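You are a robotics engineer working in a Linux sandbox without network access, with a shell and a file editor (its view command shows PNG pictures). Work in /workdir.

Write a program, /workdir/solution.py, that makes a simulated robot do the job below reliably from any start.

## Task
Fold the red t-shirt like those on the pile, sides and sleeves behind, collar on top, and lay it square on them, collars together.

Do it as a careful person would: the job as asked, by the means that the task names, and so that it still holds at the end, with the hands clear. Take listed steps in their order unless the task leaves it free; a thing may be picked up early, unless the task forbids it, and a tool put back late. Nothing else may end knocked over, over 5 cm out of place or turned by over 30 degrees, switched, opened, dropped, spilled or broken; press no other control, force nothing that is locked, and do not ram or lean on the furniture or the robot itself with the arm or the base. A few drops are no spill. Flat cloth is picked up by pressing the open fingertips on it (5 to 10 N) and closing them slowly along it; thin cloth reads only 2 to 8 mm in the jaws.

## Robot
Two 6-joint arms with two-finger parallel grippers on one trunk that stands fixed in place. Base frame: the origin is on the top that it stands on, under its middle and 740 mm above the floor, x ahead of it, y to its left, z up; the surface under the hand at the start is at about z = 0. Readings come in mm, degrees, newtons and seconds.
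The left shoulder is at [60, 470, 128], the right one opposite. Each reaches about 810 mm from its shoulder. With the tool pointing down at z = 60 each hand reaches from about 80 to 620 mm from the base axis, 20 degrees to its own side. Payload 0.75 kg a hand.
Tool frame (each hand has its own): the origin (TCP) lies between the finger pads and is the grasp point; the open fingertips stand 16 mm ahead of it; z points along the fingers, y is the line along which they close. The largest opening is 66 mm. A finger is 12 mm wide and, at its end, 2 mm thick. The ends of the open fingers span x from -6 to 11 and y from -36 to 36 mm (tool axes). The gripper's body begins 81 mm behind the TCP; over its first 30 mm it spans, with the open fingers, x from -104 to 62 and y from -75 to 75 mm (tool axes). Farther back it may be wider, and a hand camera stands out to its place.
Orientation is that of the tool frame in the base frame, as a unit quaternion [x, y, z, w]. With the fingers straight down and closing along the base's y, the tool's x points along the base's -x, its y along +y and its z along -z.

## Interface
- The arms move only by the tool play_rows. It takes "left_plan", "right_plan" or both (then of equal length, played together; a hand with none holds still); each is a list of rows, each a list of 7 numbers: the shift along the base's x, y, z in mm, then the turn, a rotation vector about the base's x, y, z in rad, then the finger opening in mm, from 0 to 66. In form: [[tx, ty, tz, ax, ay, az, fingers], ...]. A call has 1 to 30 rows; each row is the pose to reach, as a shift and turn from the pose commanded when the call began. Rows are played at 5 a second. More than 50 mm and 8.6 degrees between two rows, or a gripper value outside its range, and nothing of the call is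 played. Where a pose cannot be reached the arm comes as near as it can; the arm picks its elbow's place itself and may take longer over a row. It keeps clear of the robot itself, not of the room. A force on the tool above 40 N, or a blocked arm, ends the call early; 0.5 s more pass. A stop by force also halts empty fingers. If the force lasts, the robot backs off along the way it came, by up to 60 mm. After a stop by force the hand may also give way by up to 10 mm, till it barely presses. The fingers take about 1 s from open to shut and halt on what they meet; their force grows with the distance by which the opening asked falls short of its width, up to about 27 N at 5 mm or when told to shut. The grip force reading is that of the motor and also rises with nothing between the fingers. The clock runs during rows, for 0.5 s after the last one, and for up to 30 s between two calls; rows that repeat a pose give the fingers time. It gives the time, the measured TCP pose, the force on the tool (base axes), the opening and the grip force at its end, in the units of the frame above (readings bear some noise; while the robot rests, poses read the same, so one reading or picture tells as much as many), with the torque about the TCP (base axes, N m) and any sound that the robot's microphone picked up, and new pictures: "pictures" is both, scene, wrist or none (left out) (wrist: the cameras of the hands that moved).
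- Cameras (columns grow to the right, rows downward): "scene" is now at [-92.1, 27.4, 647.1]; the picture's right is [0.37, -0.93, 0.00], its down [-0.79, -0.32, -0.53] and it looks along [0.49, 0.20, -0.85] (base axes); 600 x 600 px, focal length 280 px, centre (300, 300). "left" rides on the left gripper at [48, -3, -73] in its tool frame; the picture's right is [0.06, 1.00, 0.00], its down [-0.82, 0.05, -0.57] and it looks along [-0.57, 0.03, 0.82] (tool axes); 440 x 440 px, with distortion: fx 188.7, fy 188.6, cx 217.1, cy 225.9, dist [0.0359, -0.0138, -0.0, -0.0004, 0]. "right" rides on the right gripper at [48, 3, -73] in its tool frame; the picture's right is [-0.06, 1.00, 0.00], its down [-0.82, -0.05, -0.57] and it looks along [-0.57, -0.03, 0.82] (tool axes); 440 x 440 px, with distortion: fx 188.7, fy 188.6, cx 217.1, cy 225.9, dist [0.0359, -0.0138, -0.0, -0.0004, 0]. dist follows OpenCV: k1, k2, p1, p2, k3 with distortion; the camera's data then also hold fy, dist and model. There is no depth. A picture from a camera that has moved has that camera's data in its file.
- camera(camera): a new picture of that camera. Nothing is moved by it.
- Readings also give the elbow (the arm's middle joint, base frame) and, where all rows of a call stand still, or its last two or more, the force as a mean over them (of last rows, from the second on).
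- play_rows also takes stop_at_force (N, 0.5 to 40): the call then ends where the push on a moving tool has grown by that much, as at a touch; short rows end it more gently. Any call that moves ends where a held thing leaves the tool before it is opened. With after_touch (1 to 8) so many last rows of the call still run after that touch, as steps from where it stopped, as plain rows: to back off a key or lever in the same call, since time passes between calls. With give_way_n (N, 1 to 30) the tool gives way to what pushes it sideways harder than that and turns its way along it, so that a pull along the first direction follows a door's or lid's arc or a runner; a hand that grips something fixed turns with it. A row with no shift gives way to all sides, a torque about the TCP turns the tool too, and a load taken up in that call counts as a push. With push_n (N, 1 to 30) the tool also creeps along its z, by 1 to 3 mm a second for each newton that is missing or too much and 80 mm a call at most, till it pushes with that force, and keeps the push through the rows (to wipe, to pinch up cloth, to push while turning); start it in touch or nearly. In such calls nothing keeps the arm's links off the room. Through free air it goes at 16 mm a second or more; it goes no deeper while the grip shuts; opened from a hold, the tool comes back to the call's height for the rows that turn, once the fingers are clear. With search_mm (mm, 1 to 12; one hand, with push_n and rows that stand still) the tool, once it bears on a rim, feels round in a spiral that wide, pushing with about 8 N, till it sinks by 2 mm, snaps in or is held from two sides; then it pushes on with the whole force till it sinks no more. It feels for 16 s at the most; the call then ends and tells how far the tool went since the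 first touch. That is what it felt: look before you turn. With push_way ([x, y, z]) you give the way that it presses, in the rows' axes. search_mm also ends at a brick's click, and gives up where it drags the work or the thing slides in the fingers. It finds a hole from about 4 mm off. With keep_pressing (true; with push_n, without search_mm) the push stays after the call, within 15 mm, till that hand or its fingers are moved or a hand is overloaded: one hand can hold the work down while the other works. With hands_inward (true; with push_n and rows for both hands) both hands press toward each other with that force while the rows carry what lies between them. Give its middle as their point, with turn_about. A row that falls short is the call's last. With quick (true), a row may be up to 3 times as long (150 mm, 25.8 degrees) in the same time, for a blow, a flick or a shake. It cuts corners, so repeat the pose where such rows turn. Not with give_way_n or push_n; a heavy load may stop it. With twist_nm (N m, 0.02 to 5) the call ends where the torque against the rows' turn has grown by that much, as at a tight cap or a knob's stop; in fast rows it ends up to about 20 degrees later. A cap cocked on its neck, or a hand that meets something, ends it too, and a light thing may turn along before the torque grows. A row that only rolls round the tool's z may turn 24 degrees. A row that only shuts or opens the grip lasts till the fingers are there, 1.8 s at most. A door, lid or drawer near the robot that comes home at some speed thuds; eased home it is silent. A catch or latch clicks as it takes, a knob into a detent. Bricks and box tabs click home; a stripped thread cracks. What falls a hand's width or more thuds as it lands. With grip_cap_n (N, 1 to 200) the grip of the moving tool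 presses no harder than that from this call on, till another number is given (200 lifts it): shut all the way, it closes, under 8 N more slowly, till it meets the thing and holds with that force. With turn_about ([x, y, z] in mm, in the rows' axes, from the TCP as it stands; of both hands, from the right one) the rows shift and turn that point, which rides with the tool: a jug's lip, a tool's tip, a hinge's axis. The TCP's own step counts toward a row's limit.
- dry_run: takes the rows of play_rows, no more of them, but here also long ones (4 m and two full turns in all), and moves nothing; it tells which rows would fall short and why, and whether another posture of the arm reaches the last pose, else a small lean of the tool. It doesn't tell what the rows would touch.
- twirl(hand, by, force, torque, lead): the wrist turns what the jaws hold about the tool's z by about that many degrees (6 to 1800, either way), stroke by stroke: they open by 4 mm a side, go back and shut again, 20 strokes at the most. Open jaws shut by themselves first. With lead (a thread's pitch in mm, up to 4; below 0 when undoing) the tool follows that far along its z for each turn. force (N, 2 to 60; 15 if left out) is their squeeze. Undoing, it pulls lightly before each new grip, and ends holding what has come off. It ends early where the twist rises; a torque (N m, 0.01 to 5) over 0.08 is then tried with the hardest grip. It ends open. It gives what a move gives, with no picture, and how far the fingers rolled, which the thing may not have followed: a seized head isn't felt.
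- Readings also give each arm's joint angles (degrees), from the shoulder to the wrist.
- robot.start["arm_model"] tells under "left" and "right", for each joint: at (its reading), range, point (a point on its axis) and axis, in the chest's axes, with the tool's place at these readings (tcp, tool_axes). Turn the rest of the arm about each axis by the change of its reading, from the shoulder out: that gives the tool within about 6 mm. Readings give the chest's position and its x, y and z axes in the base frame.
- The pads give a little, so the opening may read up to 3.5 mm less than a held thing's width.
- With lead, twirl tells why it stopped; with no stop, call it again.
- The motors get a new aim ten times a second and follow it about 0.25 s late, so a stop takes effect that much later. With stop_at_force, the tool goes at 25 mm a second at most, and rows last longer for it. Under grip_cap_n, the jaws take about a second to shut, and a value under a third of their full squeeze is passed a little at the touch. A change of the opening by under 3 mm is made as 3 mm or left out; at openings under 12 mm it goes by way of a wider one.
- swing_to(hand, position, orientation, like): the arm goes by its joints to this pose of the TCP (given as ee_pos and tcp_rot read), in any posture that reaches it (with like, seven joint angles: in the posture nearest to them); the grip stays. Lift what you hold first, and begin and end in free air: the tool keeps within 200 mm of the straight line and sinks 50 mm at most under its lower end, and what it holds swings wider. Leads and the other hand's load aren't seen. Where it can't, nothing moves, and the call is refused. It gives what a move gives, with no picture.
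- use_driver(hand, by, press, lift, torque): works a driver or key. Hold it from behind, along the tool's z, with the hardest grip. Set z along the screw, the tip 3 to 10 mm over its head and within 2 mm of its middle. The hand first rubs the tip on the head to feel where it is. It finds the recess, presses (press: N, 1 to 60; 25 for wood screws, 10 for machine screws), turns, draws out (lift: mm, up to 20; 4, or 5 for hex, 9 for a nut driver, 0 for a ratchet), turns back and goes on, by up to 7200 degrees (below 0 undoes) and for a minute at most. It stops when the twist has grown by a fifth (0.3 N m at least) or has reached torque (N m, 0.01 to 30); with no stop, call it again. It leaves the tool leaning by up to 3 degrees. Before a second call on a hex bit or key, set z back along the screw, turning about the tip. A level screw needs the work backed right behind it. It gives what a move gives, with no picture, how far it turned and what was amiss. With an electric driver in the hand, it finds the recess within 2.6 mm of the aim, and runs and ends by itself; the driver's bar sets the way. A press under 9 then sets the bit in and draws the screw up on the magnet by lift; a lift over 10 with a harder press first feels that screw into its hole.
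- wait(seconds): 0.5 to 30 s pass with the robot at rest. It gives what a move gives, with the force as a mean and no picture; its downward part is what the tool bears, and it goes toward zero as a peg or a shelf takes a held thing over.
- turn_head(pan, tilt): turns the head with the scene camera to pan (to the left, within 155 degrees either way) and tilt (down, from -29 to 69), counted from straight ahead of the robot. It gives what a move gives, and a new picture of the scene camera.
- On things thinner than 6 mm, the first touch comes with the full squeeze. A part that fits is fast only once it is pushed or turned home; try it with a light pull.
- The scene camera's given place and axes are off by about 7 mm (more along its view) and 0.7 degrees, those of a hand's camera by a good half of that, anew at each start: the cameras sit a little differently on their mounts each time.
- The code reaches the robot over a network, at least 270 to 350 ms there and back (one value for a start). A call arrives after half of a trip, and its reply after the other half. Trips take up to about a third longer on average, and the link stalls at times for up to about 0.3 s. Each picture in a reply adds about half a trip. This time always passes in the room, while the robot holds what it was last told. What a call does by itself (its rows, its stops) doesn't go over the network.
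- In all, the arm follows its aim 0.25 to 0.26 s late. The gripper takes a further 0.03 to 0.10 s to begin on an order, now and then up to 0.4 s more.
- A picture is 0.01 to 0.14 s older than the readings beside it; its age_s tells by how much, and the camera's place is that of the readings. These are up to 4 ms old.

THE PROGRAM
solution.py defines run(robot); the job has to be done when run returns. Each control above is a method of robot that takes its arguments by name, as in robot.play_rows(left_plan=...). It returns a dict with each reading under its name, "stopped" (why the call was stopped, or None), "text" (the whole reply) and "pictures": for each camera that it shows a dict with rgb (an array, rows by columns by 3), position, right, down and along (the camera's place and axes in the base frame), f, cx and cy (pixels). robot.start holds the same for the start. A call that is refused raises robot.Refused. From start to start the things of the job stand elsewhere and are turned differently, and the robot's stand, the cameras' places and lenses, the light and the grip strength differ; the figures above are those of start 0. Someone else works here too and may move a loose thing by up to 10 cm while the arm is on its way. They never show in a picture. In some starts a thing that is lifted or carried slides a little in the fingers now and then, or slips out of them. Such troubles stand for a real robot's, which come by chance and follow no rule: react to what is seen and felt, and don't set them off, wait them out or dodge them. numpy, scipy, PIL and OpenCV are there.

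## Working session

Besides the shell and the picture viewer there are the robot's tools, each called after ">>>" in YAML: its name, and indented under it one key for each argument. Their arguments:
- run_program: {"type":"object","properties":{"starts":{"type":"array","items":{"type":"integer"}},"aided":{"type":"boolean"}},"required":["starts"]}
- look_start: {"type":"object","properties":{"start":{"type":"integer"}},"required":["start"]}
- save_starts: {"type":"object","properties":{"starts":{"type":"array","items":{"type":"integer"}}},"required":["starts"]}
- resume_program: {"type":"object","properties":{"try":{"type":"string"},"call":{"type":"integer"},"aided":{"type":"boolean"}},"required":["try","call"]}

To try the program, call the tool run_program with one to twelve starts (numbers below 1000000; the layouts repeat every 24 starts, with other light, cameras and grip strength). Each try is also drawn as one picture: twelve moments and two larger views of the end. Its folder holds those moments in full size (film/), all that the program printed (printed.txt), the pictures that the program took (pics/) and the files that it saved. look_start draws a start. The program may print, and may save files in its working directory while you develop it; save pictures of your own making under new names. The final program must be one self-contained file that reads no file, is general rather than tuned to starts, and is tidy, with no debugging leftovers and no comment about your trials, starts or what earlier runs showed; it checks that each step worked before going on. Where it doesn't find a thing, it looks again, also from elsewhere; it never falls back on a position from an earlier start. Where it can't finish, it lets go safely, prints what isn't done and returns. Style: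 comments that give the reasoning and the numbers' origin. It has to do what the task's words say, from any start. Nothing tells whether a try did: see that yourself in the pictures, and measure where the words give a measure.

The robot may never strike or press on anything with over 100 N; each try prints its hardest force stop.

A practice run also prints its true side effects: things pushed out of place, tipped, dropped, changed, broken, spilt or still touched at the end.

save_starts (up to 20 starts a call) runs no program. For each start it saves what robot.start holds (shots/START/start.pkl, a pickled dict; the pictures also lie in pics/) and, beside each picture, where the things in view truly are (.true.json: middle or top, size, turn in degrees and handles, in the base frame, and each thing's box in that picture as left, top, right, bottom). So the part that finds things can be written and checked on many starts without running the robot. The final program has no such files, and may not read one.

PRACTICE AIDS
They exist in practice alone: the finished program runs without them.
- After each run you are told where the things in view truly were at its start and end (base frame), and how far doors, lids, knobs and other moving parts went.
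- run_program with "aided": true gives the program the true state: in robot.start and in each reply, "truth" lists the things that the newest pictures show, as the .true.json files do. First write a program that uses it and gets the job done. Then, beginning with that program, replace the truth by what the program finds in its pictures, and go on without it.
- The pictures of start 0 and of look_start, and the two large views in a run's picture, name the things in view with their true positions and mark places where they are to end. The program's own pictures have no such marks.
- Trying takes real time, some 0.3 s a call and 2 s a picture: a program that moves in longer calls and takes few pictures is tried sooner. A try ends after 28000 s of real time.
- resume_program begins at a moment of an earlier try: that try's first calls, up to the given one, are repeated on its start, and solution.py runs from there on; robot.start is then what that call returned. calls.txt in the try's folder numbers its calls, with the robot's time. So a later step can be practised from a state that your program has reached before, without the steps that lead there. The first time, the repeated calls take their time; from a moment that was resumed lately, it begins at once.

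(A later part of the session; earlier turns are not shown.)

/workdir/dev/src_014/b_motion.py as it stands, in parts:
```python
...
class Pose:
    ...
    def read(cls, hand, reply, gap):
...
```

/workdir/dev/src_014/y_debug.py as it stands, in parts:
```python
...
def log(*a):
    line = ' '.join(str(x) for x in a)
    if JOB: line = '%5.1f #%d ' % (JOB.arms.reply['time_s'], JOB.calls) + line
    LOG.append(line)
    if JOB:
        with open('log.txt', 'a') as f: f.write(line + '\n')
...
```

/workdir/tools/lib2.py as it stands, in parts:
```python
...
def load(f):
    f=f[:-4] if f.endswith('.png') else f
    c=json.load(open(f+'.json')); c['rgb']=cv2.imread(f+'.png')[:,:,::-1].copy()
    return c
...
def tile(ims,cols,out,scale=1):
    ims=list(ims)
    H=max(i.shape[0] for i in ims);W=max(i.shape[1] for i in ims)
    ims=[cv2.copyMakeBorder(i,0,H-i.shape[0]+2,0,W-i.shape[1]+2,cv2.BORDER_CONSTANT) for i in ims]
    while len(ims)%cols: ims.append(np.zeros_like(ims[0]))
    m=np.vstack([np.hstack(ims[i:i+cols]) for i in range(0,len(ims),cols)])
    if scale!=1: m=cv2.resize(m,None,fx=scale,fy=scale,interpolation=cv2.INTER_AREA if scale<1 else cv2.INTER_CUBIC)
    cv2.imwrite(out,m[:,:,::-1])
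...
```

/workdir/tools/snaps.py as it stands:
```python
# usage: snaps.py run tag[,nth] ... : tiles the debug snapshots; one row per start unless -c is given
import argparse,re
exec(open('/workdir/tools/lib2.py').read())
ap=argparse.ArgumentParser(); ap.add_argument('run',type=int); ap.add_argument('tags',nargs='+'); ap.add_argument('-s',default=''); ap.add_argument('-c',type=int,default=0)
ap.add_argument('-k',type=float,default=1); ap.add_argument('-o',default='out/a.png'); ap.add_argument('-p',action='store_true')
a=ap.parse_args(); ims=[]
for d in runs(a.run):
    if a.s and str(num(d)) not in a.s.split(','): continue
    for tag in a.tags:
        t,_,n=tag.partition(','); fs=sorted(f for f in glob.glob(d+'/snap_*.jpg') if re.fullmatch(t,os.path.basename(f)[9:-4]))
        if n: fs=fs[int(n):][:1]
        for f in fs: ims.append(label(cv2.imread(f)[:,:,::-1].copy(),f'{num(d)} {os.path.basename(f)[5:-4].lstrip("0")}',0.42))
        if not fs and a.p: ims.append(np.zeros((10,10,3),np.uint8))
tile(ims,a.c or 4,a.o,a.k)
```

View /workdir/out/a.png

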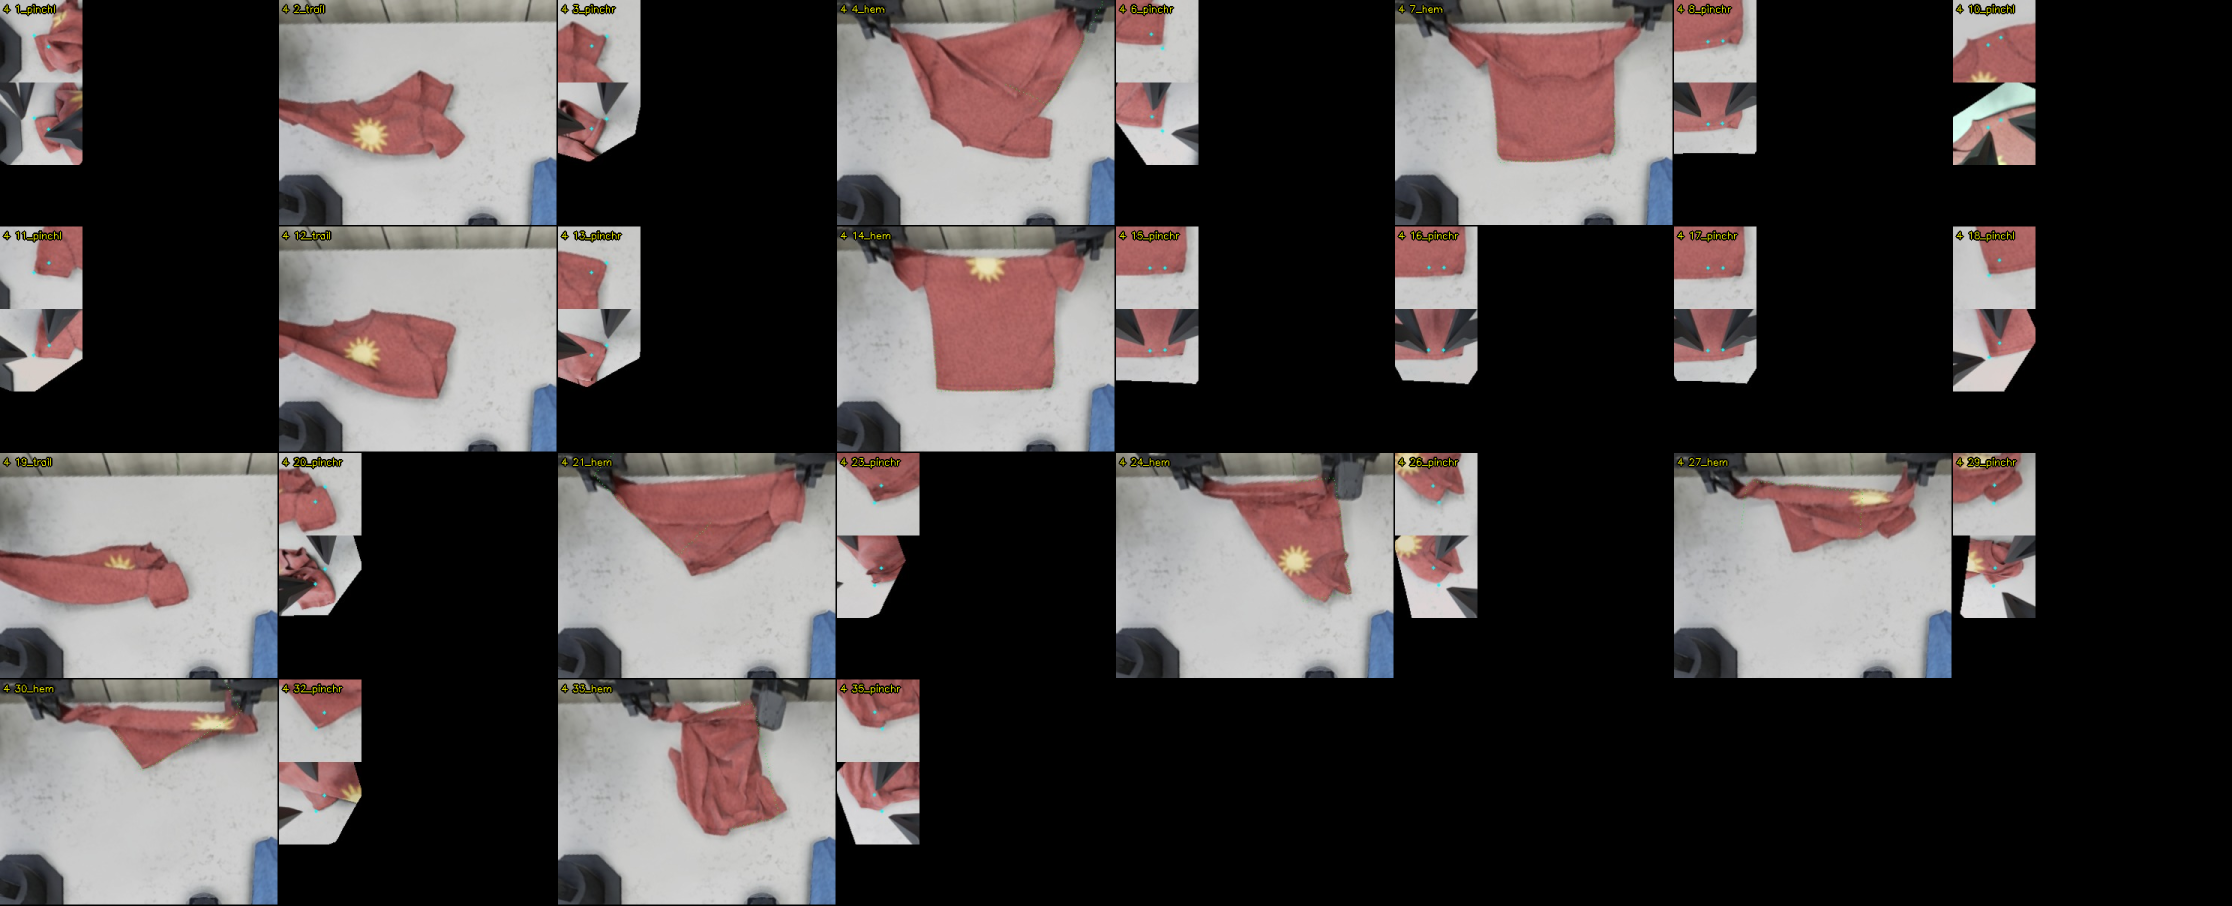

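```bash
cd /workdir; python3 tools/snaps.py 014 'trail|hem' -s 7,17 -c 7 -k 0.8; python3 tools/snaps.py 014 'top' -s 7,9,13 -c 8 -k 0.7 -o out/b.png; grep -n "pinch" runs/014_start4/log.txt | sed -n 13,22p | cut -c1-170
```

```text
26: 97.8 #28 pinched real 1158 r [340.  97.   1.] F[ -6. -13.   8.] w3.2/32.9
29:109.0 #32 pinch right [203.  39.] closing 91 yaw 1 [0. 0.] guess [ 9. -4.] shift [13. -2.]
30:117.0 #33 pinched real 1435 r [207.  42.  -2.] F[-2. -6. 10.] w2.5/9.0
31:118.8 #35 pinch right [208.  39.] closing 91 yaw 1 [0. 0.] guess [10. -3.] shift [12. -7.]
32:122.9 #36 pinched real 1501 r [212.  39.  -1.] F[1. 1. 4.] w0.0/25.9
33:124.9 #38 pinch right [213.  39.] closing 91 yaw 1 [0. 0.] guess [10. -4.] shift [ 12. -14.]
34:129.7 #39 pinched real 1589 r [218.  38.  -2.] F[ 3.  6. 15.] w0.0/25.5
36:136.1 #42 pinch left [170. 222.] closing -36 yaw 54 [0. 0.] guess [  1. -14.] shift [ -1. -14.]
37:140.7 #43 pinched real 1704 l [171. 220.   3.] F[0. 4. 8.] w3.6/32.9
39:150.3 #45 pinch right [308.  81.] closing 147 yaw 57 [4. 6.] guess [ 7. -6.] shift [-1. -4.]
```

View /workdir/out/a.png

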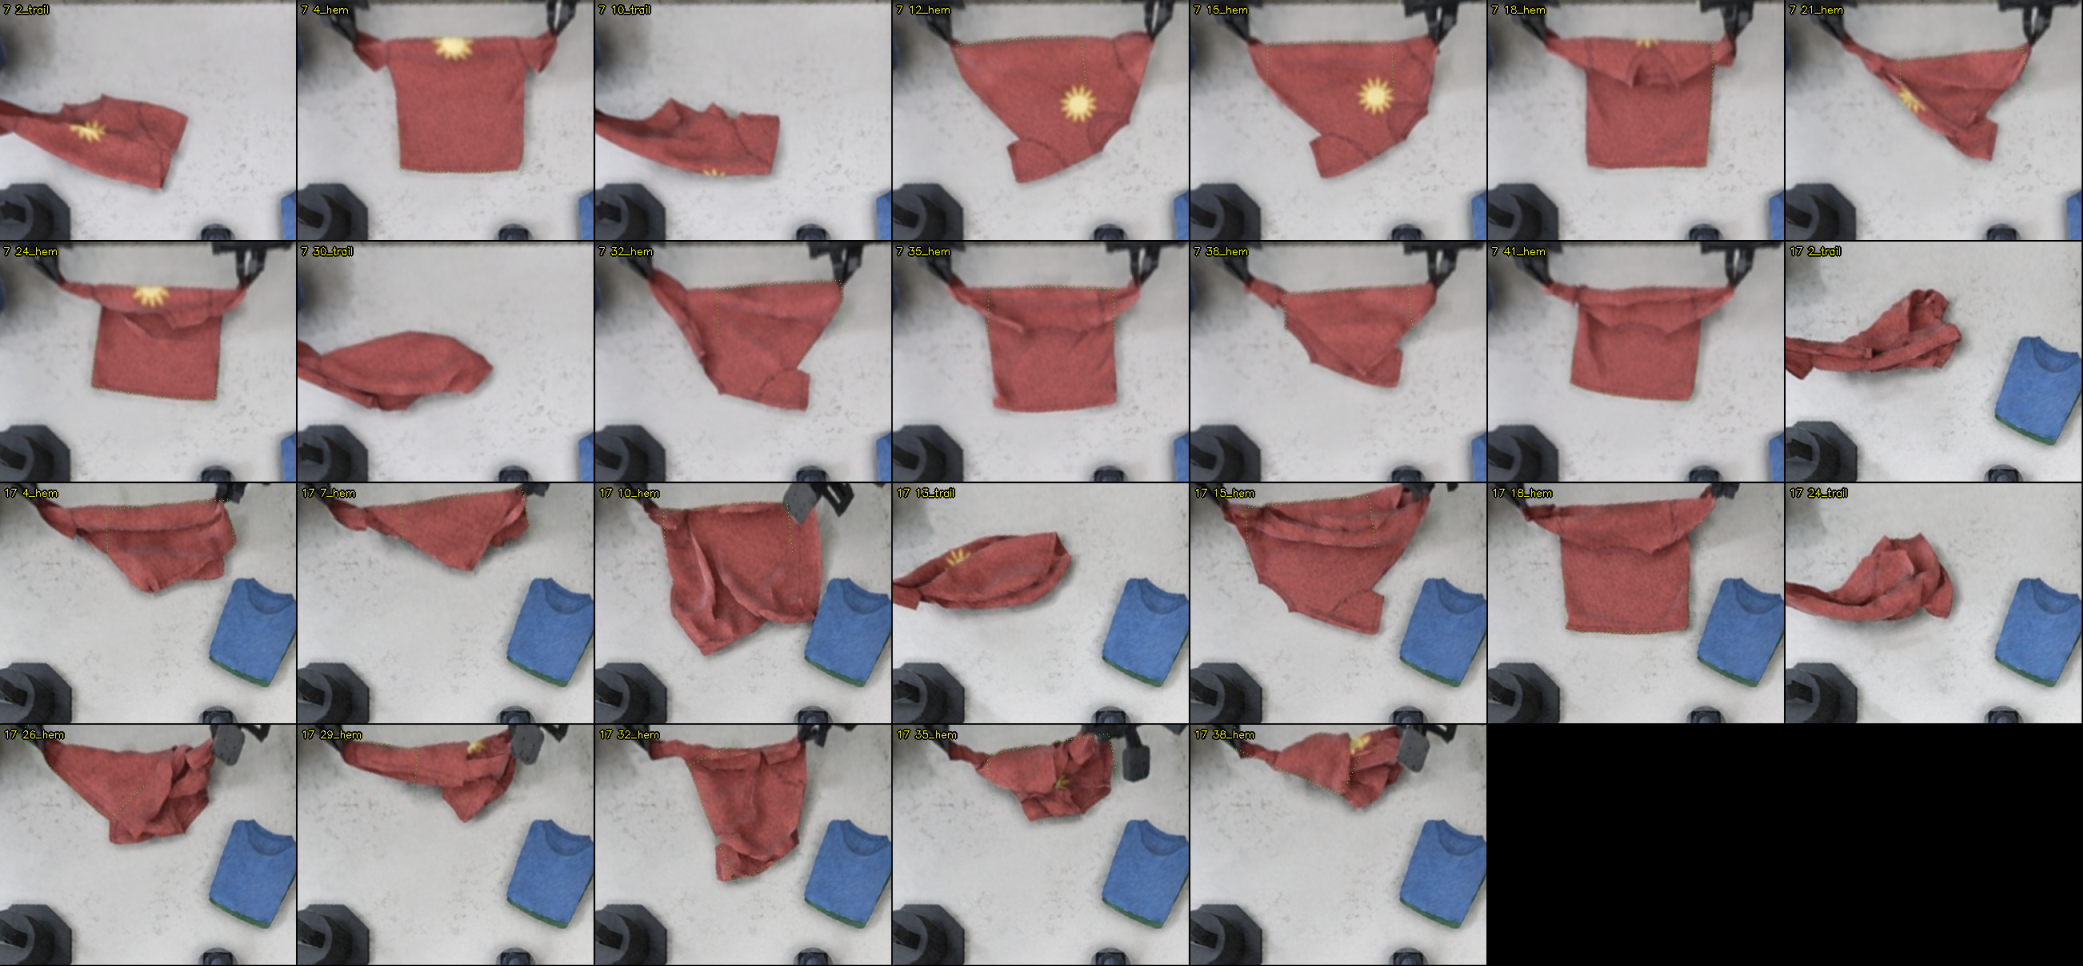

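View /workdir/out/b.png

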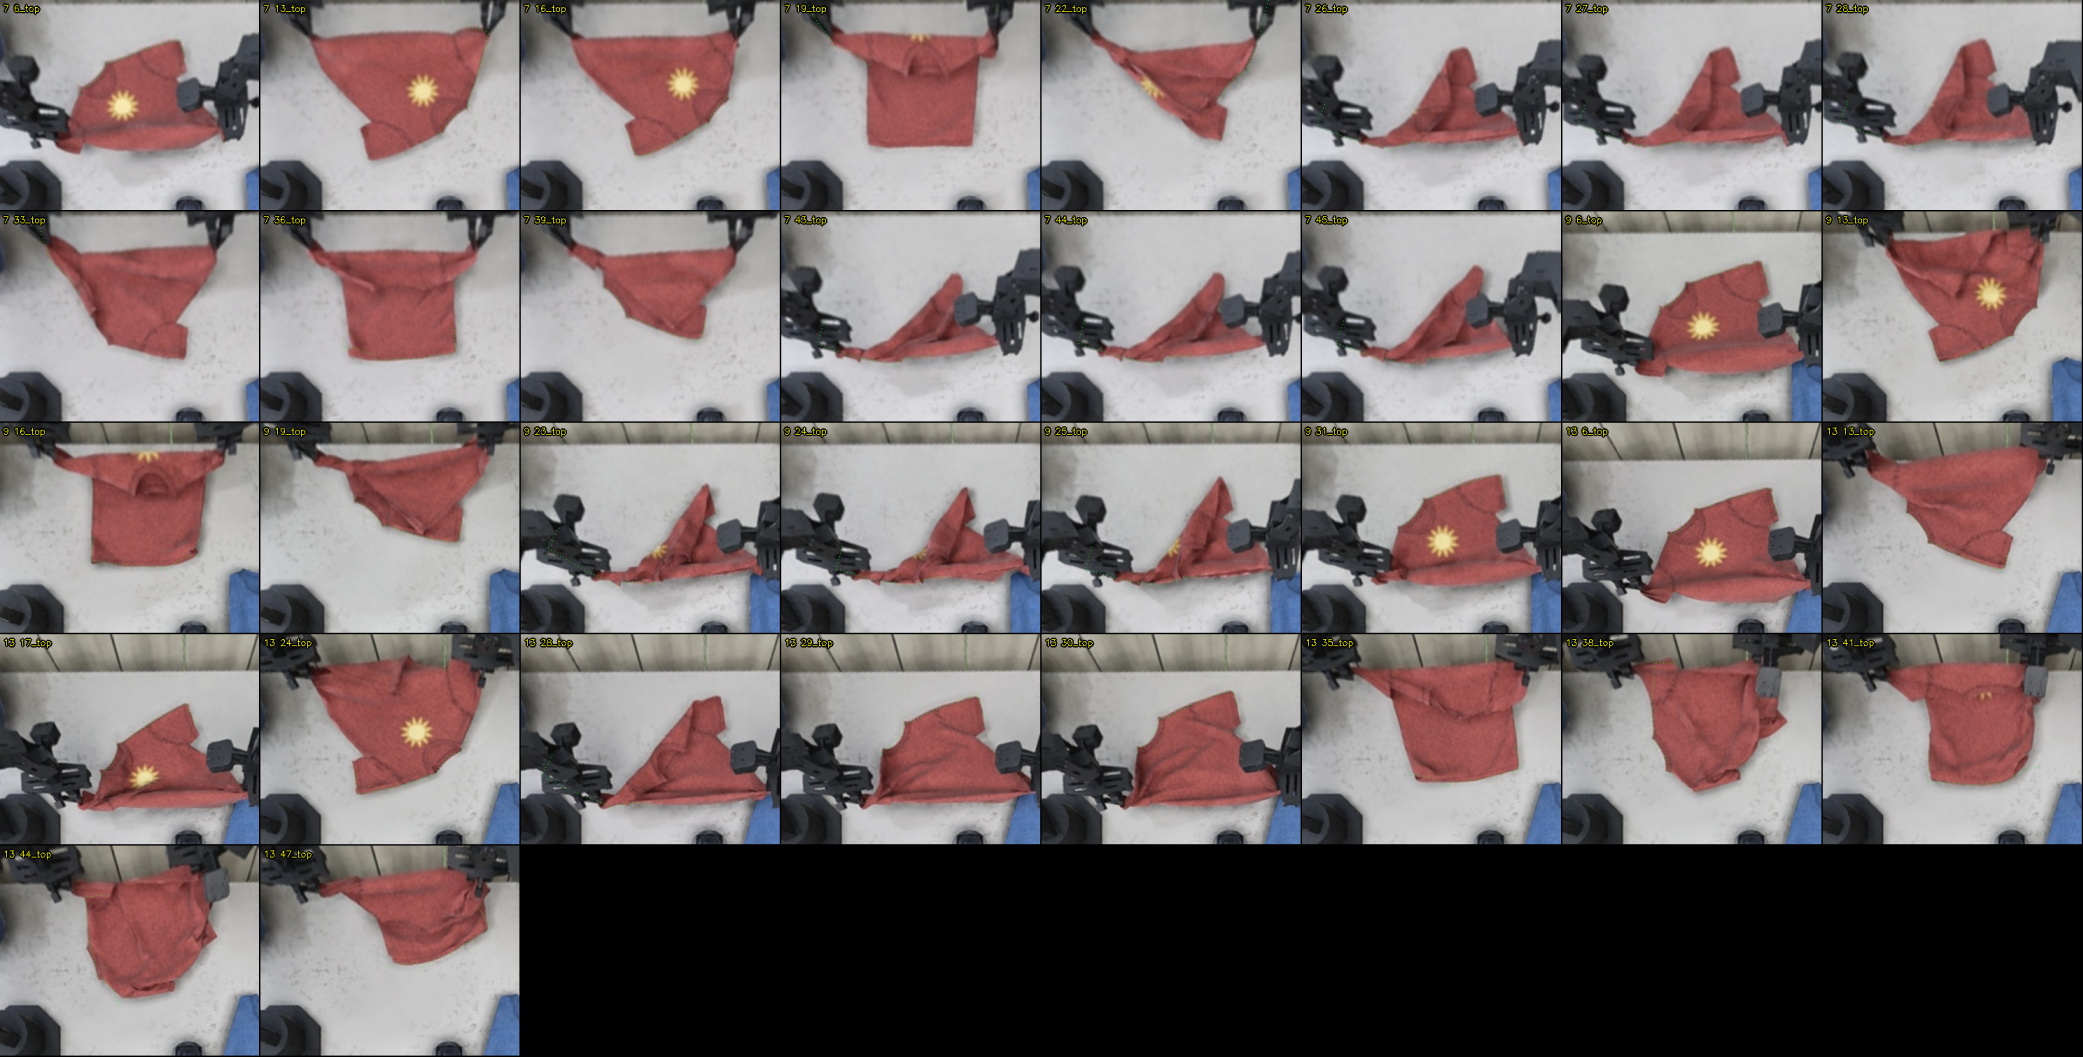

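```bash
cd /workdir; cat > tools/pinchstats.py <<'E'
import re,glob,sys
rows=[]
for k in sys.argv[1:]:
  for f in sorted(glob.glob(f'/workdir/runs/{int(k):03d}_*/log.txt')):
    L=open(f).read().split('\n')
    for i,l in enumerate(L):
        m=re.match(r'\s*([\d.]+) #(\d+) pinch (\w+) \[(.*?)\] closing (\S+) yaw (\S+) \[(.*?)\] guess \[(.*?)\] shift (.*)',l)
        if not m: continue
        n=re.match(r'\s*([\d.]+) #\d+ pinched real \d+ \w \[(.*?)\] F\[(.*?)\] w([\d.]+)/([\d.]+)',L[i+1])
        rows.append((f.split('/')[-2],float(m[1]),m[3],m[4],m[6],m[7],m[9],None if not n else (float(n[4]),float(n[5]),n[2].split()[-1],n[3].split()[-1],round(float(n[1])-float(m[1]),1))))
print(len(rows))
for r in rows:
    if r[-1] is None or r[-1][0]<1.9: print(r)
import numpy as np
w=np.array([r[-1][:2] for r in rows if r[-1]])
for lo,hi in ((0,15),(15,99)):
    s=w[(w[:,1]>lo)&(w[:,1]<=hi),0]; print(len(s),np.histogram(s,np.arange(0,7.1,.5))[0])
E
python3 tools/pinchstats.py 10 11 12 14; ls runs/014_start4/pics | grep left | head -12
```

```text
450
('010_start1', 102.0, 'right', '372. 183.', '56', '19. 29.', '[  9. -36.]', (0.0, 18.1, '3.', '9.', 7.5))
('010_start1', 113.7, 'right', '372. 183.', '47', '24. 25.', '[ 10. -42.]', (1.6, 32.8, '3.', '10.', 3.4))
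('010_start10', 131.5, 'right', '413. -53.', '82', '0. 0.', '[6. 1.]', None)
('010_start10', 131.5, 'left', '543. 234.', '-151', '18. 10.', '[ 3. -2.]', (0.0, 18.8, '-1.', '7.', 3.6))
('010_start10', 139.7, 'right', '413. -53.', '82', '0. 0.', '[6. 1.]', None)
('010_start10', 139.7, 'left', '543. 234.', '-151', '18. 10.', '[ 2. -3.]', (0.0, 20.1, '-1.', '9.', 3.7))
('010_start16', 105.3, 'right', '333. -78.', '-13', ' 0. -0.', '[ -1. -14.]', None)
('010_start16', 105.3, 'left', '485. 198.', '-193', '20. -5.', '[ -7. -12.]', (0.0, 25.8, '-2.', '10.', 3.6))
('010_start16', 113.5, 'right', '333. -78.', '-13', ' 0. -0.', '[ -1. -14.]', None)
('010_start16', 113.5, 'left', '485. 198.', '-193', '14. -3.', '[ -6. -10.]', (0.0, 22.1, '-2.', '8.', 3.4))
('010_start3', 86.0, 'right', '407. -52.', '-11', ' 0. -0.', '[-10.  12.]', None)
('010_start3', 86.0, 'left', '550. 229.', '-11', ' 7. -1.', '[-15. -11.]', (0.0, 23.9, '2.', '8.', 3.5))
('010_start3', 94.2, 'right', '407. -52.', '-11', ' 0. -0.', '[-10.  12.]', None)
('010_start3', 94.2, 'left', '550. 229.', '-11', ' 7. -1.', '[-15. -10.]', (0.0, 23.2, '2.', '6.', 3.5))
('010_start4', 122.7, 'left', '454. 394.', '-14', '20. -5.', '[ 4. -9.]', None)
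('010_start4', 122.7, 'right', '464.  79.', '17', '33. 10.', '[5. 3.]', (0.0, 25.9, '6.', '13.', 3.5))
('010_start4', 129.9, 'left', '454. 394.', '-14', '20. -5.', '[ 4. -9.]', None)
('010_start4', 129.9, 'right', '464.  79.', '28', '31. 16.', '[2. 5.]', None)
('010_start6', 107.7, 'right', '517.  34.', '51', '18. 22.', '[ -5. -15.]', None)
('011_start16', 100.8, 'left', '474. 258.', '9', '28.  5.', '[ 13. -14.]', (1.5, 32.8, '4.', '9.', 4.2))
('011_start16', 116.6, 'left', '358. -77.', '-82', '  3. -21.', '[ 6. -4.]', (0.0, 25.6, '3.', '8.', 3.9))
('011_start16', 122.5, 'left', '358. -77.', '-82', '  3. -21.', '[ 5. -8.]', (0.0, 23.2, '20.', '4.', 4.1))
('011_start3', 188.1, 'left', '356. 257.', '-81', ' 1. -7.', '[-10.   6.]', (0.0, 28.4, '4.', '11.', 4.6))
('011_start3', 195.6, 'left', '356. 257.', '-81', ' 1. -7.', '[-3. 11.]', (0.0, 26.2, '20.', '6.', 4.0))
('011_start6', 126.5, 'right', '144. 125.', '63', '10. 19.', '[  7. -15.]', (0.0, 20.6, '0.', '7.', 4.1))
('011_start6', 132.6, 'right', '144. 125.', '63', '10. 19.', '[  5. -16.]', (0.0, 21.5, '16.', '5.', 3.9))
('012_start0', 61.7, 'left', '467. 167.', '-132', '0. 0.', '[ 5. 18.]', (0.0, 0.7, '-0.', '10.', 8.1))
('012_start0', 71.9, 'left', '467. 167.', '-132', '0. 0.', '[ 5. 15.]', (0.0, 21.3, '3.', '4.', 4.1))
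('012_start1', 125.9, 'right', '214. 220.', '46', '24. 25.', '[  2. -38.]', (0.0, 24.8, '-1.', '10.', 3.8))
('012_start1', 131.9, 'right', '214. 220.', '46', '24. 25.', '[ -2. -41.]', (0.0, 25.8, '9.', '5.', 4.2))
('012_start13', 84.8, 'left', '416. 268.', '-54', ' 17. -23.', '[-17.  10.]', (1.7, 31.3, '2.', '9.', 4.6))
('012_start17', 19.8, 'right', '448. 142.', '47', '29. 31.', '[ 4. 26.]', None)
('014_start1', 241.3, 'left', '428. 175.', '-143', '0. 0.', 'None', None)
('014_start1', 249.8, 'left', '479.  40.', '-90', '  6. -14.', '[  9. -30.]', (0.0, 0.2, '8.', '8.', 8.1))
('014_start10', 224.8, 'left', '408. 269.', '-40', '0. 0.', '[-33. -18.]', (0.0, 20.9, '3.', '4.', 3.9))
('014_start13', 267.9, 'left', '448.   6.', '-162', '27.  9.', '[12. -6.]', (1.7, 30.7, '10.', '11.', 3.9))
('014_start23', 213.6, 'right', '263.  91.', '-5', '7. 5.', '[18.  9.]', (0.0, 26.4, '3.', '4.', 4.4))
('014_start23', 219.4, 'right', '268.  90.', '-5', '7. 5.', '[18.  4.]', (0.0, 26.0, '-1.', '4.', 4.3))
('014_start4', 71.4, 'left', '428.  98.', '-149', '0. 0.', 'None', None)
('014_start4', 118.8, 'right', '208.  39.', '1', '0. 0.', '[12. -7.]', (0.0, 25.9, '-1.', '4.', 4.1))
('014_start4', 124.9, 'right', '213.  39.', '1', '0. 0.', '[ 12. -14.]', (0.0, 25.5, '-2.', '15.', 4.8))
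147 [ 2  0  0  0  0 13 22 32 50 13  4  5  4  1]
290 [22  0  0  5 48 50 72 49 19  6  1  7  1  5]
000_left.json
000_left.png
003_left.json
003_left.png
025_left.json
025_left.png
029_left.json
029_left.png
051_left.json
051_left.png
```

```bash
cd /workdir; grep -n "" runs/014_start4/calls.txt | sed -n 18,24p | cut -c1-150; ls runs/014_start1/pics | grep left.png | tr '\n' ' '; cat > /tmp/t.py <<'E'
exec(open('/workdir/tools/lib2.py').read())
ims=[]
for f in ['runs/014_start4/pics/025_left.png']+sorted(glob.glob('runs/014_start1/pics/*left.png'))[-2:-1]+['runs/014_start4/pics/003_left.png']:
    c=load(f); ims.append(c['rgb'])
    print(f,np.round(c['position']))
tile(ims,3,'out/a.png')
E
python3 /tmp/t.py
```

```text
18:18 63.0 s play_rows
19:19 66.5 s play_rows
20:20 68.5 s play_rows
21:21 71.4 s play_rows
22:22 73.4 s play_rows
23:23 76.7 s play_rows
24:24 79.2 s play_rows
000_left.png 003_left.png 021_left.png 035_left.png 047_left.png 064_left.png 088_left.png 091_left.png runs/014_start4/pics/025_left.png [471. 113. 131.]
runs/014_start1/pics/088_left.png [478. 172. 132.]
runs/014_start4/pics/003_left.png [ 81. 318. 152.]
```

View /workdir/out/a.png

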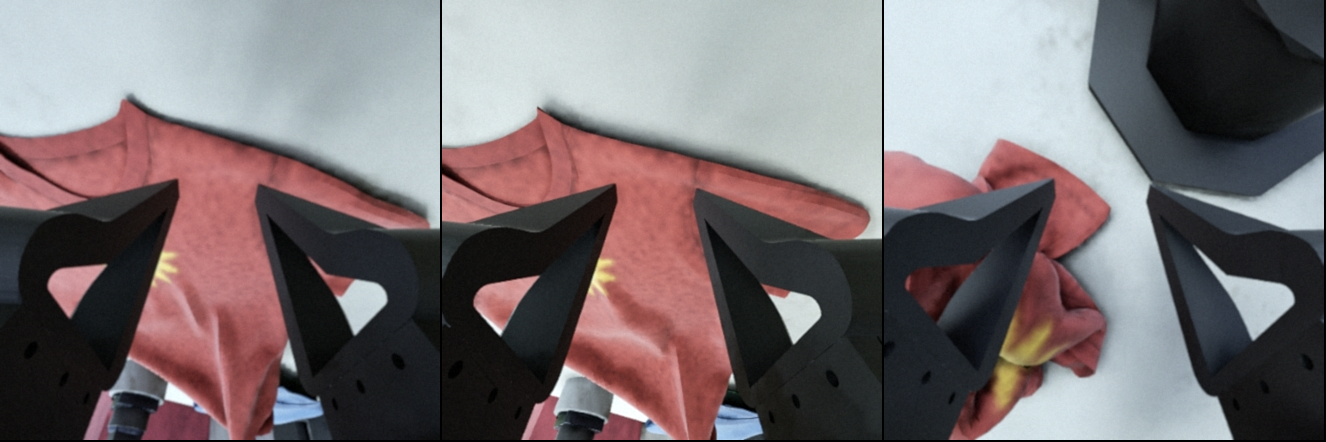

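```bash
cd /workdir; for s in 5 10; do echo "=== $s"; sed -n '/usual/,$p' runs/014_start$s/log.txt | grep -vE "firm" | sed -E 's/real [0-9]+//; s/\.0//g' | cut -c1-210 | head -40; done; python3 tools/snaps.py 014 'trail|hem|pinch.' -s 5,10 -c 11 -k 0.6
```

```text
=== 5
169.9 #56 usual [[-4, -15], [-1, -16]] utmost [[-3, 2], [-6, 21]]
169.9 #56 SETBACK something sticks out of the folded shirt
176.9 #59 pinch left [216.  -9.] closing -80 yaw 10 [0. 0.] guess [-3.  2.] shift [-7.  0.]
185 #60 pinched  l [217. -10.  46.] F[ 2. -4. 10.] w2.5/8.6
192.9 #62 trailed  l [278. 480. 130.] F[7. 0. 2.] w2.5/9.1 [[366, 461, 2], [268, 340, 5], [311, 332, 6], [325, 429, 5]] [358, 341, 30] 138
192.9 #62 SETBACK no corner of the shirt is within reach
208.2 #68 pinch left [407. 252.] closing 165 yaw -105 [0. 0.] guess [-5. -2.] shift [-33. -44.]
212.7 #69 pinched  l [386. 218.   4.] F[ 0. -1. 10.] w2.5/32.8
219.4 #70 trailed  l [284. 488. 127.] F[ 8. -1.  2.] w2.5/33 [[276, 476, 132], [345, 435, 2], [371, 217, 1], [387, 263, 28]] [304, 174, 2] 145
222.5 #71 pinch right [412. 160.] closing 89 yaw 47 [29. 31.] guess [-8. -3.] shift [-10.  -9.]
230.6 #72 pinched  r [409. 163.   9.] F[-1. -4. 10.] w5/5.9
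238.7 #75 away 404  l [499. 403.  80.] F[-10.   2.   0.] w2.5/33 r [498. -12.  89.] F[-6. -6.  0.] w4.2/3.9 [[484, 386, 84], [359, 229, 1], [491, -29, 14], [317, 225, 7]] [404, -4, 3] 108
238.7 #75 hem [575. 126.] -178 4.9
238.7 #75 top [422. 335.] -32 1 3.7
243.8 #77 pinch right [403.  37.] closing 36 yaw -54 [1. 9.] guess [-6. -5.] shift [-14.  -7.]
248.5 #78 pinched  r [397.  37.   3.] F[ 8. 11. 10.] w2.2/33.1
255.5 #80 away 433  l [497. 410.  77.] F[-11.  -1.   0.] w2.5/33 r [493. -20.  92.] F[-11.  -8.  -1.] w2.2/33.2 [[482, 392, 82], [291, 308, 6], [290, -10, 5], [419, 139, 12]] [491, -34, 88] 112
255.5 #80 hem [579. 120.] 179 3.7
255.5 #80 top [320. -18.] 63 -1 3.8
257.3 #81 SETBACK no corner of the shirt is within reach
=== 10
183.8 #61 usual [[-10, -14], [-4, 17]] utmost [[-1, 2], [-17, 4]]
183.8 #61 SETBACK something sticks out of the folded shirt
191.7 #64 pinch left [   9. -167.] closing -50 yaw -111 [ -7. -20.] guess [1. 3.] shift [-5.  3.]
196.3 #65 pinched  l [   7. -172.   56.] F[-0. -5.  9.] w7.4/17.7
204.5 #67 trailed  l [274. 474. 130.] F[2. 1. 4.] w5.2/27.2 [[183, 487, 2], [331, 261, 2], [317, 296, 3], [273, 439, 23]] [216, 456, 2] 150
204.5 #67 SETBACK no corner of the shirt is within reach
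224.8 #73 pinch left [408. 269.] closing -130 yaw -40 [0. 0.] guess [3. 6.] shift [-33. -18.]
228.7 #74 pinched  l [387. 255.   3.] F[ 1. -0.  4.] w0/20.9
228.7 #74 SETBACK the fingers shut on nothing
```

View /workdir/out/a.png

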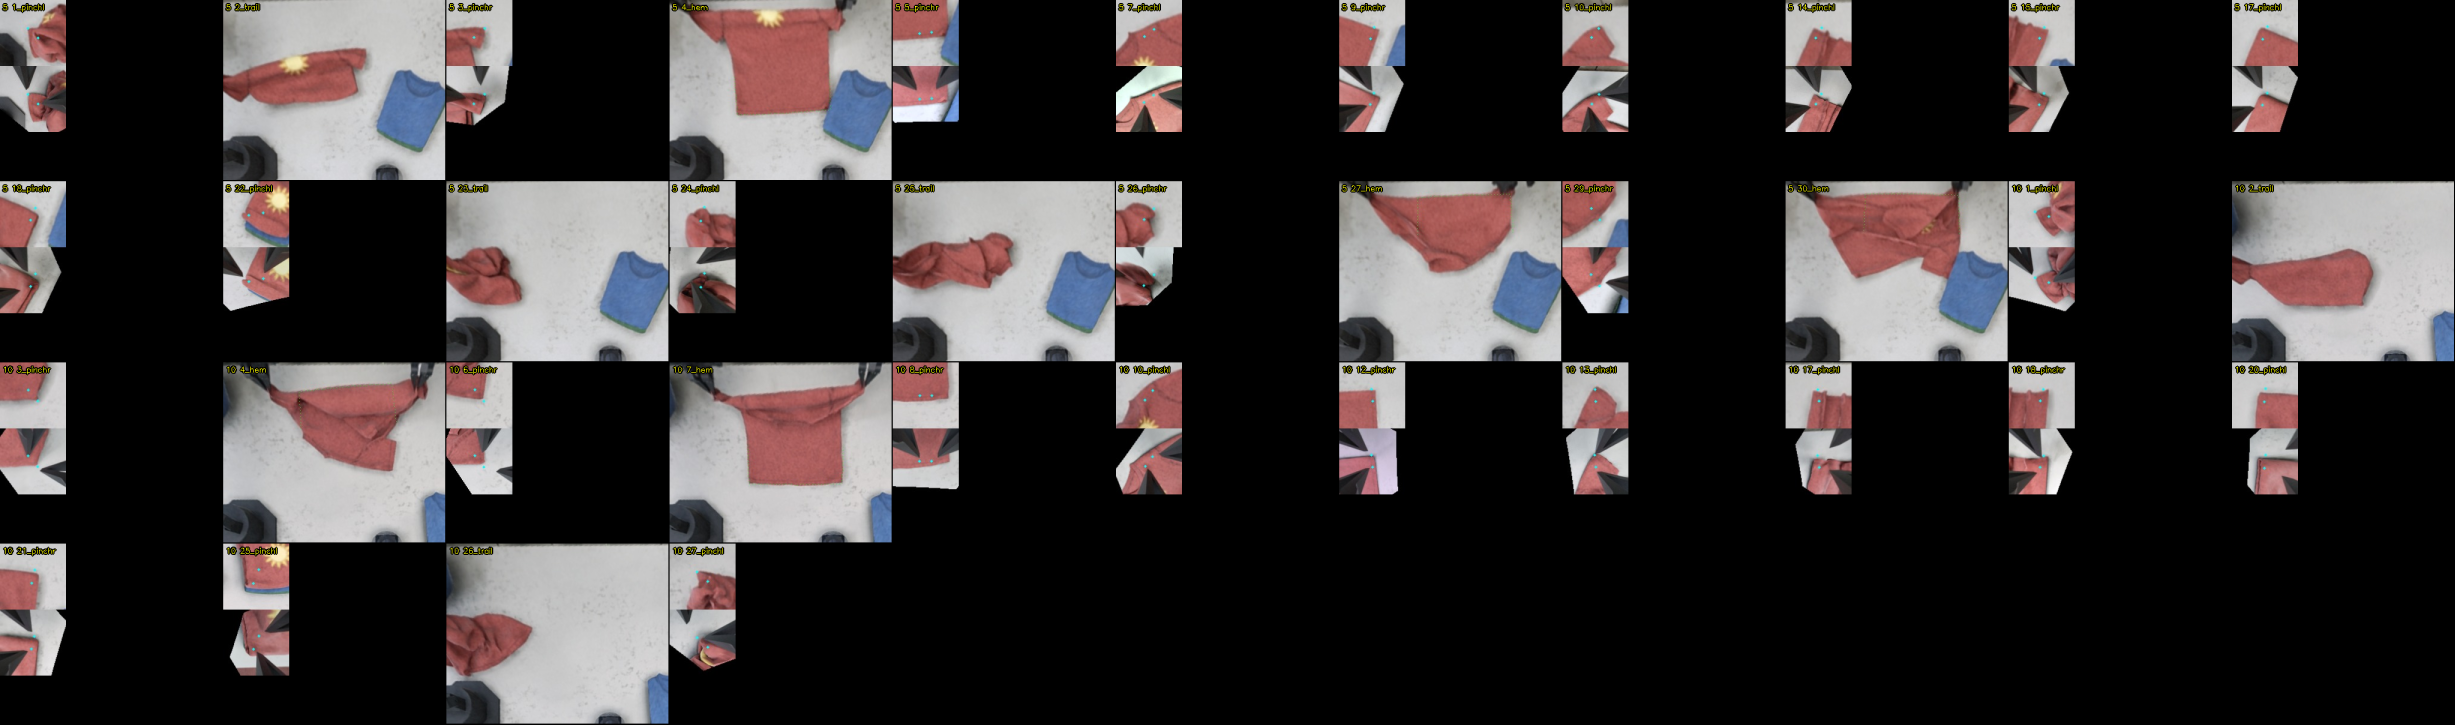

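```bash
cd /workdir; cat runs/01[0-4]*/texts.txt | grep -v '^---' | sed -E 's/-?[0-9]+(\.[0-9]+)?/N/g' | sort | uniq -c | sort -rn | cut -c1-260 | head -30; python3 - <<'E'
import json,glob
for g in glob.glob('/workdir/shots/0/pics/*scene.true.json'):
    for t in json.load(open(g))['things']:
        if 'shirt' in t['name']: print(t)
E
```

```text
   1653 right joints allow a turn about the tool's z of: [N, N]
   1557 left joints allow a turn about the tool's z of: [N, N]
     65 taken
     49 
     39 stops so far: N, the hardest at N N
     12 stopped in row N (right hand): the force on the tool changed by as much as was asked; the commanded pose now lies on the row's line, as far along as the tool got
      3 the right forearm leant on something, up to N N
      2 stopped in row N (right hand): the force on the tool passed its limit at N N (the readings are from after the stop); the commanded pose is now the measured one
      2 stopped in row N (left hand): the held thing left the tool; the commanded pose is now the measured one
      2 stopped in row N (left hand): the force on the tool passed its limit at N N (the readings are from after the stop); the commanded pose is now the measured one
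      1 stopped in row N (right hand): the held thing left the tool; the commanded pose is now the measured one
{'name': 'red t-shirt', 'centre': [222.0, 184.0, 32.0], 'corners': [[332.0, 203.0, 7.0], [217.0, 302.0, 15.0], [131.0, 198.0, 31.0], [249.0, 78.0, 4.0]], 'top_z': 103.0, 'own_corners': [[177.0, 192.0, 2.0], [220.0, 171.0, 1.0], [262.0, 101.0, 1.0], [225.0, 293.0, 4.0]], 'lies_open': 0.21, 'neck': [276.0, 205.0, 2.0], 'box': [249, 280, 335, 347]}
{'name': 'folded blue t-shirt', 'centre': [255.0, -141.0, 31.0], 'size': [189.0, 229.0, 21.0], 'yaw': -99.0, 'tilt': 0, 'foot_top_z': [21.0, 42.0], 'box': [376, 301, 473, 403]}
{'name': 'folded green t-shirt', 'centre': [252.0, -154.0, 10.0], 'size': [189.0, 229.0, 21.0], 'yaw': -101.0, 'tilt': 0, 'foot_top_z': [-2.0, 22.0], 'box': [374, 341, 472, 409]}
```

```bash
cd /workdir; grep -B2 -H "held thing left\|leant on" runs/01[0-4]*/texts.txt | cut -c1-200; for d in $(grep -l "held thing left" runs/01[0-4]*/texts.txt | xargs -n1 dirname); do echo == $d; grep -B3 -A2 "held thing\|stopped" $d/log.txt | sed -E 's/real [0-9]+//; s/\.0//g' | cut -c1-220 | head -14; done
```

```text
runs/011_start10/texts.txt---- 40 play_rows
runs/011_start10/texts.txt-right joints allow a turn about the tool's z of: [110.0, -230.0]
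runs/011_start10/texts.txt:stopped in row 15 (right hand): the held thing left the tool; the commanded pose is now the measured one
--
runs/011_start13/texts.txt-left joints allow a turn about the tool's z of: [110.0, -230.0]
runs/011_start13/texts.txt-right joints allow a turn about the tool's z of: [130.0, -220.0]
runs/011_start13/texts.txt:stopped in row 15 (left hand): the held thing left the tool; the commanded pose is now the measured one
--
runs/012_start13/texts.txt-right joints allow a turn about the tool's z of: [220.0, -120.0]
runs/012_start13/texts.txt-stops so far: 1, the hardest at 51 N
runs/012_start13/texts.txt:stopped in row 11 (left hand): the held thing left the tool; the commanded pose is now the measured one
--
runs/014_start5/texts.txt-left joints allow a turn about the tool's z of: [270.0, 0.0]
runs/014_start5/texts.txt-right joints allow a turn about the tool's z of: [140.0, -200.0]
runs/014_start5/texts.txt:the right forearm leant on something, up to 5 N
--
runs/014_start5/texts.txt-left joints allow a turn about the tool's z of: [340.0, 0.0]
runs/014_start5/texts.txt-right joints allow a turn about the tool's z of: [140.0, -170.0]
runs/014_start5/texts.txt:the right forearm leant on something, up to 7 N
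--
runs/014_start5/texts.txt-left joints allow a turn about the tool's z of: [170.0, -170.0]
runs/014_start5/texts.txt-right joints allow a turn about the tool's z of: [170.0, -170.0]
runs/014_start5/texts.txt:the right forearm leant on something, up to 4 N
== runs/011_start10
 79.7 #22 pinch right [326. 140.] closing 105 yaw 53 [21. 28.] guess [13. 31.] shift [5. 7.]
 83.6 #23 pinched  r [318. 140.   8.] F[-1.  2.  9.] w3.8/27.1
 88.5 #25 slack 349  l [192. 298. 397.] F[-2.  2. -9.] w3.8/9.5 r [199. -50. 384.] F[ 4. 14. 12.] w3.4/26.9 [[190, 160, 168], [147, -35, 357], [201, -52, 378], [143, 282, 345]] [195, 143, 233] 416
 89.9 #26 stopped stopped in row 2 (right hand): the force on the tool changed by as much as was asked; the commanded pose now lies on the row's line, as far along as the tool got ["stopped in row 2 (right hand): the for
 89.9 #26 taut 351  l [192. 298. 397.] F[ 1. -1.  2.] w3.8/10.1 r [199. -53. 384.] F[ -4. -11. -12.] w3.4/27 [[195, 159, 168], [147, -38, 357], [201, -55, 379], [143, 282, 345]] [199, 142, 235] 416
 93 #27 away 341  l [458. 303.  76.] F[-11.   4.  -1.] w3.8/9.5 r [458. -46.  75.] F[-12. -14.  -0.] w3.4/26.7 [[351, 151, 2], [407, -11, 58], [464, -34, 72], [406, 291, 30]] [411, 149, 2] 98
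--
 98.2 #29 pinch right [314. 116.] closing 6 yaw -84 [-3. 28.] guess [ 9. 18.] shift [-3.  8.]
102.8 #30 pinched  r [312. 112.  -0.] F[-1. -3. 10.] w3.8/26.3
108 #32 slack 229  l [196. 238. 401.] F[ 3. -5.  5.] w3.8/9.4 r [183.  10. 380.] F[ 4. 16. 12.] w3.2/27.1 [[194, 39, 344], [123, 6, 204], [223, 107, 1], [151, 211, 353]] [226, 261, 168] 421
113 #33 stopped stopped in row 11 (right hand): the force on the tool changed by as much as was asked; the commanded pose now lies on the row's line, as far along as the tool got ["stopped in row 11 (right hand): the for
113 #33 taut 314  l [189. 232. 401.] F[-3. -2. -6.] w3.2/26.8 r [179. -82. 382.] F[-2. -2. -7.] w3.2/26.8 [[184, -45, 339], [132, -114, 202], [209, 57, 32], [137, 230, 349]] [198, 209, 173] 421
116.3 #34 away 304  l [459. 284.  77.] F[-11.   4.  -2.] w3.1/26.6 r [459. -21.  79.] F[-4. -6.  2.] w3.1/26.9 [[465, 21, 28], [331, -15, 29], [223, 72, 1], [405, 289, 30]] [294, 264, 4] 107
--
== runs/011_start13
 36.7 #11 hem [326.  11.] 19 3.8
 41.1 #13 pinch left [313.  97.] closing 109 yaw 19 [0. 0.] guess [12.  5.] shift [-2. -5.]
 49.2 #14 pinched  l [313.  94.   1.] F[-1.  2. 11.] w4/6.7
 53.3 #15 stopped stopped in row 15 (left hand): the held thing left the tool; the commanded pose is now the measured one ['stopped in row 15 (left hand): the held thing left the tool; the commanded pose is now the measu
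 53.3 #15 SETBACK the hands were held up
 61 #18 pinch left [414. -19.] closing -70 yaw 11 [21.  4.] guess [-1. -4.] shift [5. 2.]
--
 76.8 #22 pinch right [259. 100.] closing 97 yaw 26 [13.  6.] guess [16.  8.] shift [12. -6.]
 81.5 #23 pinched  r [254.  98.   3.] F[-2. -4. 10.] w2.6/30.9
 86.8 #25 slack 386  l [194. 319. 398.] F[ -2.   2. -10.] w3.3/30.9 r [195. -67. 385.] F[ 4. 12. 11.] w2.6/31.3 [[162, 293, 360], [152, 210, 199], [198, -74, 393], [183, 315, 389]] [257, 112, 258] 414
 88 #26 stopped stopped in row 1 (right hand): the force on the tool changed by as much as was asked; the commanded pose now lies on the row's line, as far along as the tool got ["stopped in row 1 (right hand): the force
 88 #26 taut 389  l [194. 319. 399.] F[ 1. -0.  2.] w3.3/31.4 r [195. -70. 386.] F[ -5. -11. -13.] w2.6/31 [[162, 293, 361], [150, 208, 200], [198, -77, 393], [183, 315, 389]] [257, 110, 260] 415
 91.2 #27 away 382  l [448. 323.  80.] F[ 1. -1.  5.] w3.3/30.9 r [449. -61.  82.] F[1. 2. 4.] w2.6/30.9 [[412, 325, 40], [314, 197, 4], [454, -60, 84], [443, 329, 66]] [484, 116, 6] 94
--
== runs/012_start13
 59.5 #17 pinched  l [382.  96.   1.] F[-0. -0. 12.] w2/30.9
 63.8 #18 hung 389  l [449. 345. 387.] F[14. -6. 14.] w2/31 r [443. -45. 393.] F[-12. -12. -13.] w4/7.8 [[461, -55, 139], [483, -47, 385], [477, 263, 250], [450, 271, 58]] [459, 363, 305] 408
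 69.4 #20 laid 398  l [112. 287.  11.] F[1. 2. 4.] w1.7/30.7 r [ 180. -105.   12.] F[0. 4. 6.] w4/7.6 [[419, -61, 2], [218, -109, 19], [262, 236, 18], [439, 269, 6]] [186, 326, 2] 26
 70.7 #21 stopped stopped in row 1 (left hand): the force on the tool passed its limit at 51 N (the readings are from after the stop); the commanded pose is now the measured one ['stops so far: 1, the hardest at 51 N', '
 73.4 #22 one_side [166. 319.] -74 from [204. 336.] -80 3.2 [79. 82. 86. 90. 95.]
 76.6 #23 pinch right [417. -47.] closing 16 yaw 136 [ 15. -15.] guess [13.  0.] shift [-3.  0.]
 84.8 #24 pinched  r [414. -47.   5.] F[ 2.  4. 11.] w3.3/8.4
 84.8 #25 pinch left [416. 268.] closing 16 yaw -54 [ 17. -23.] guess [ 9. 14.] shift [-17.  10.]
 89.4 #26 pinched  l [410. 261.   2.] F[-0. -1.  9.] w1.7/31.3
 93 #27 stopped stopped in row 11 (left hand): the held thing left the tool; the commanded pose is now the measured one ['stops so far: 1, the hardest at 51 N', 'stopped in row 11 (left hand): the held thing left the too
 93 #27 SETBACK the hands were held up
```

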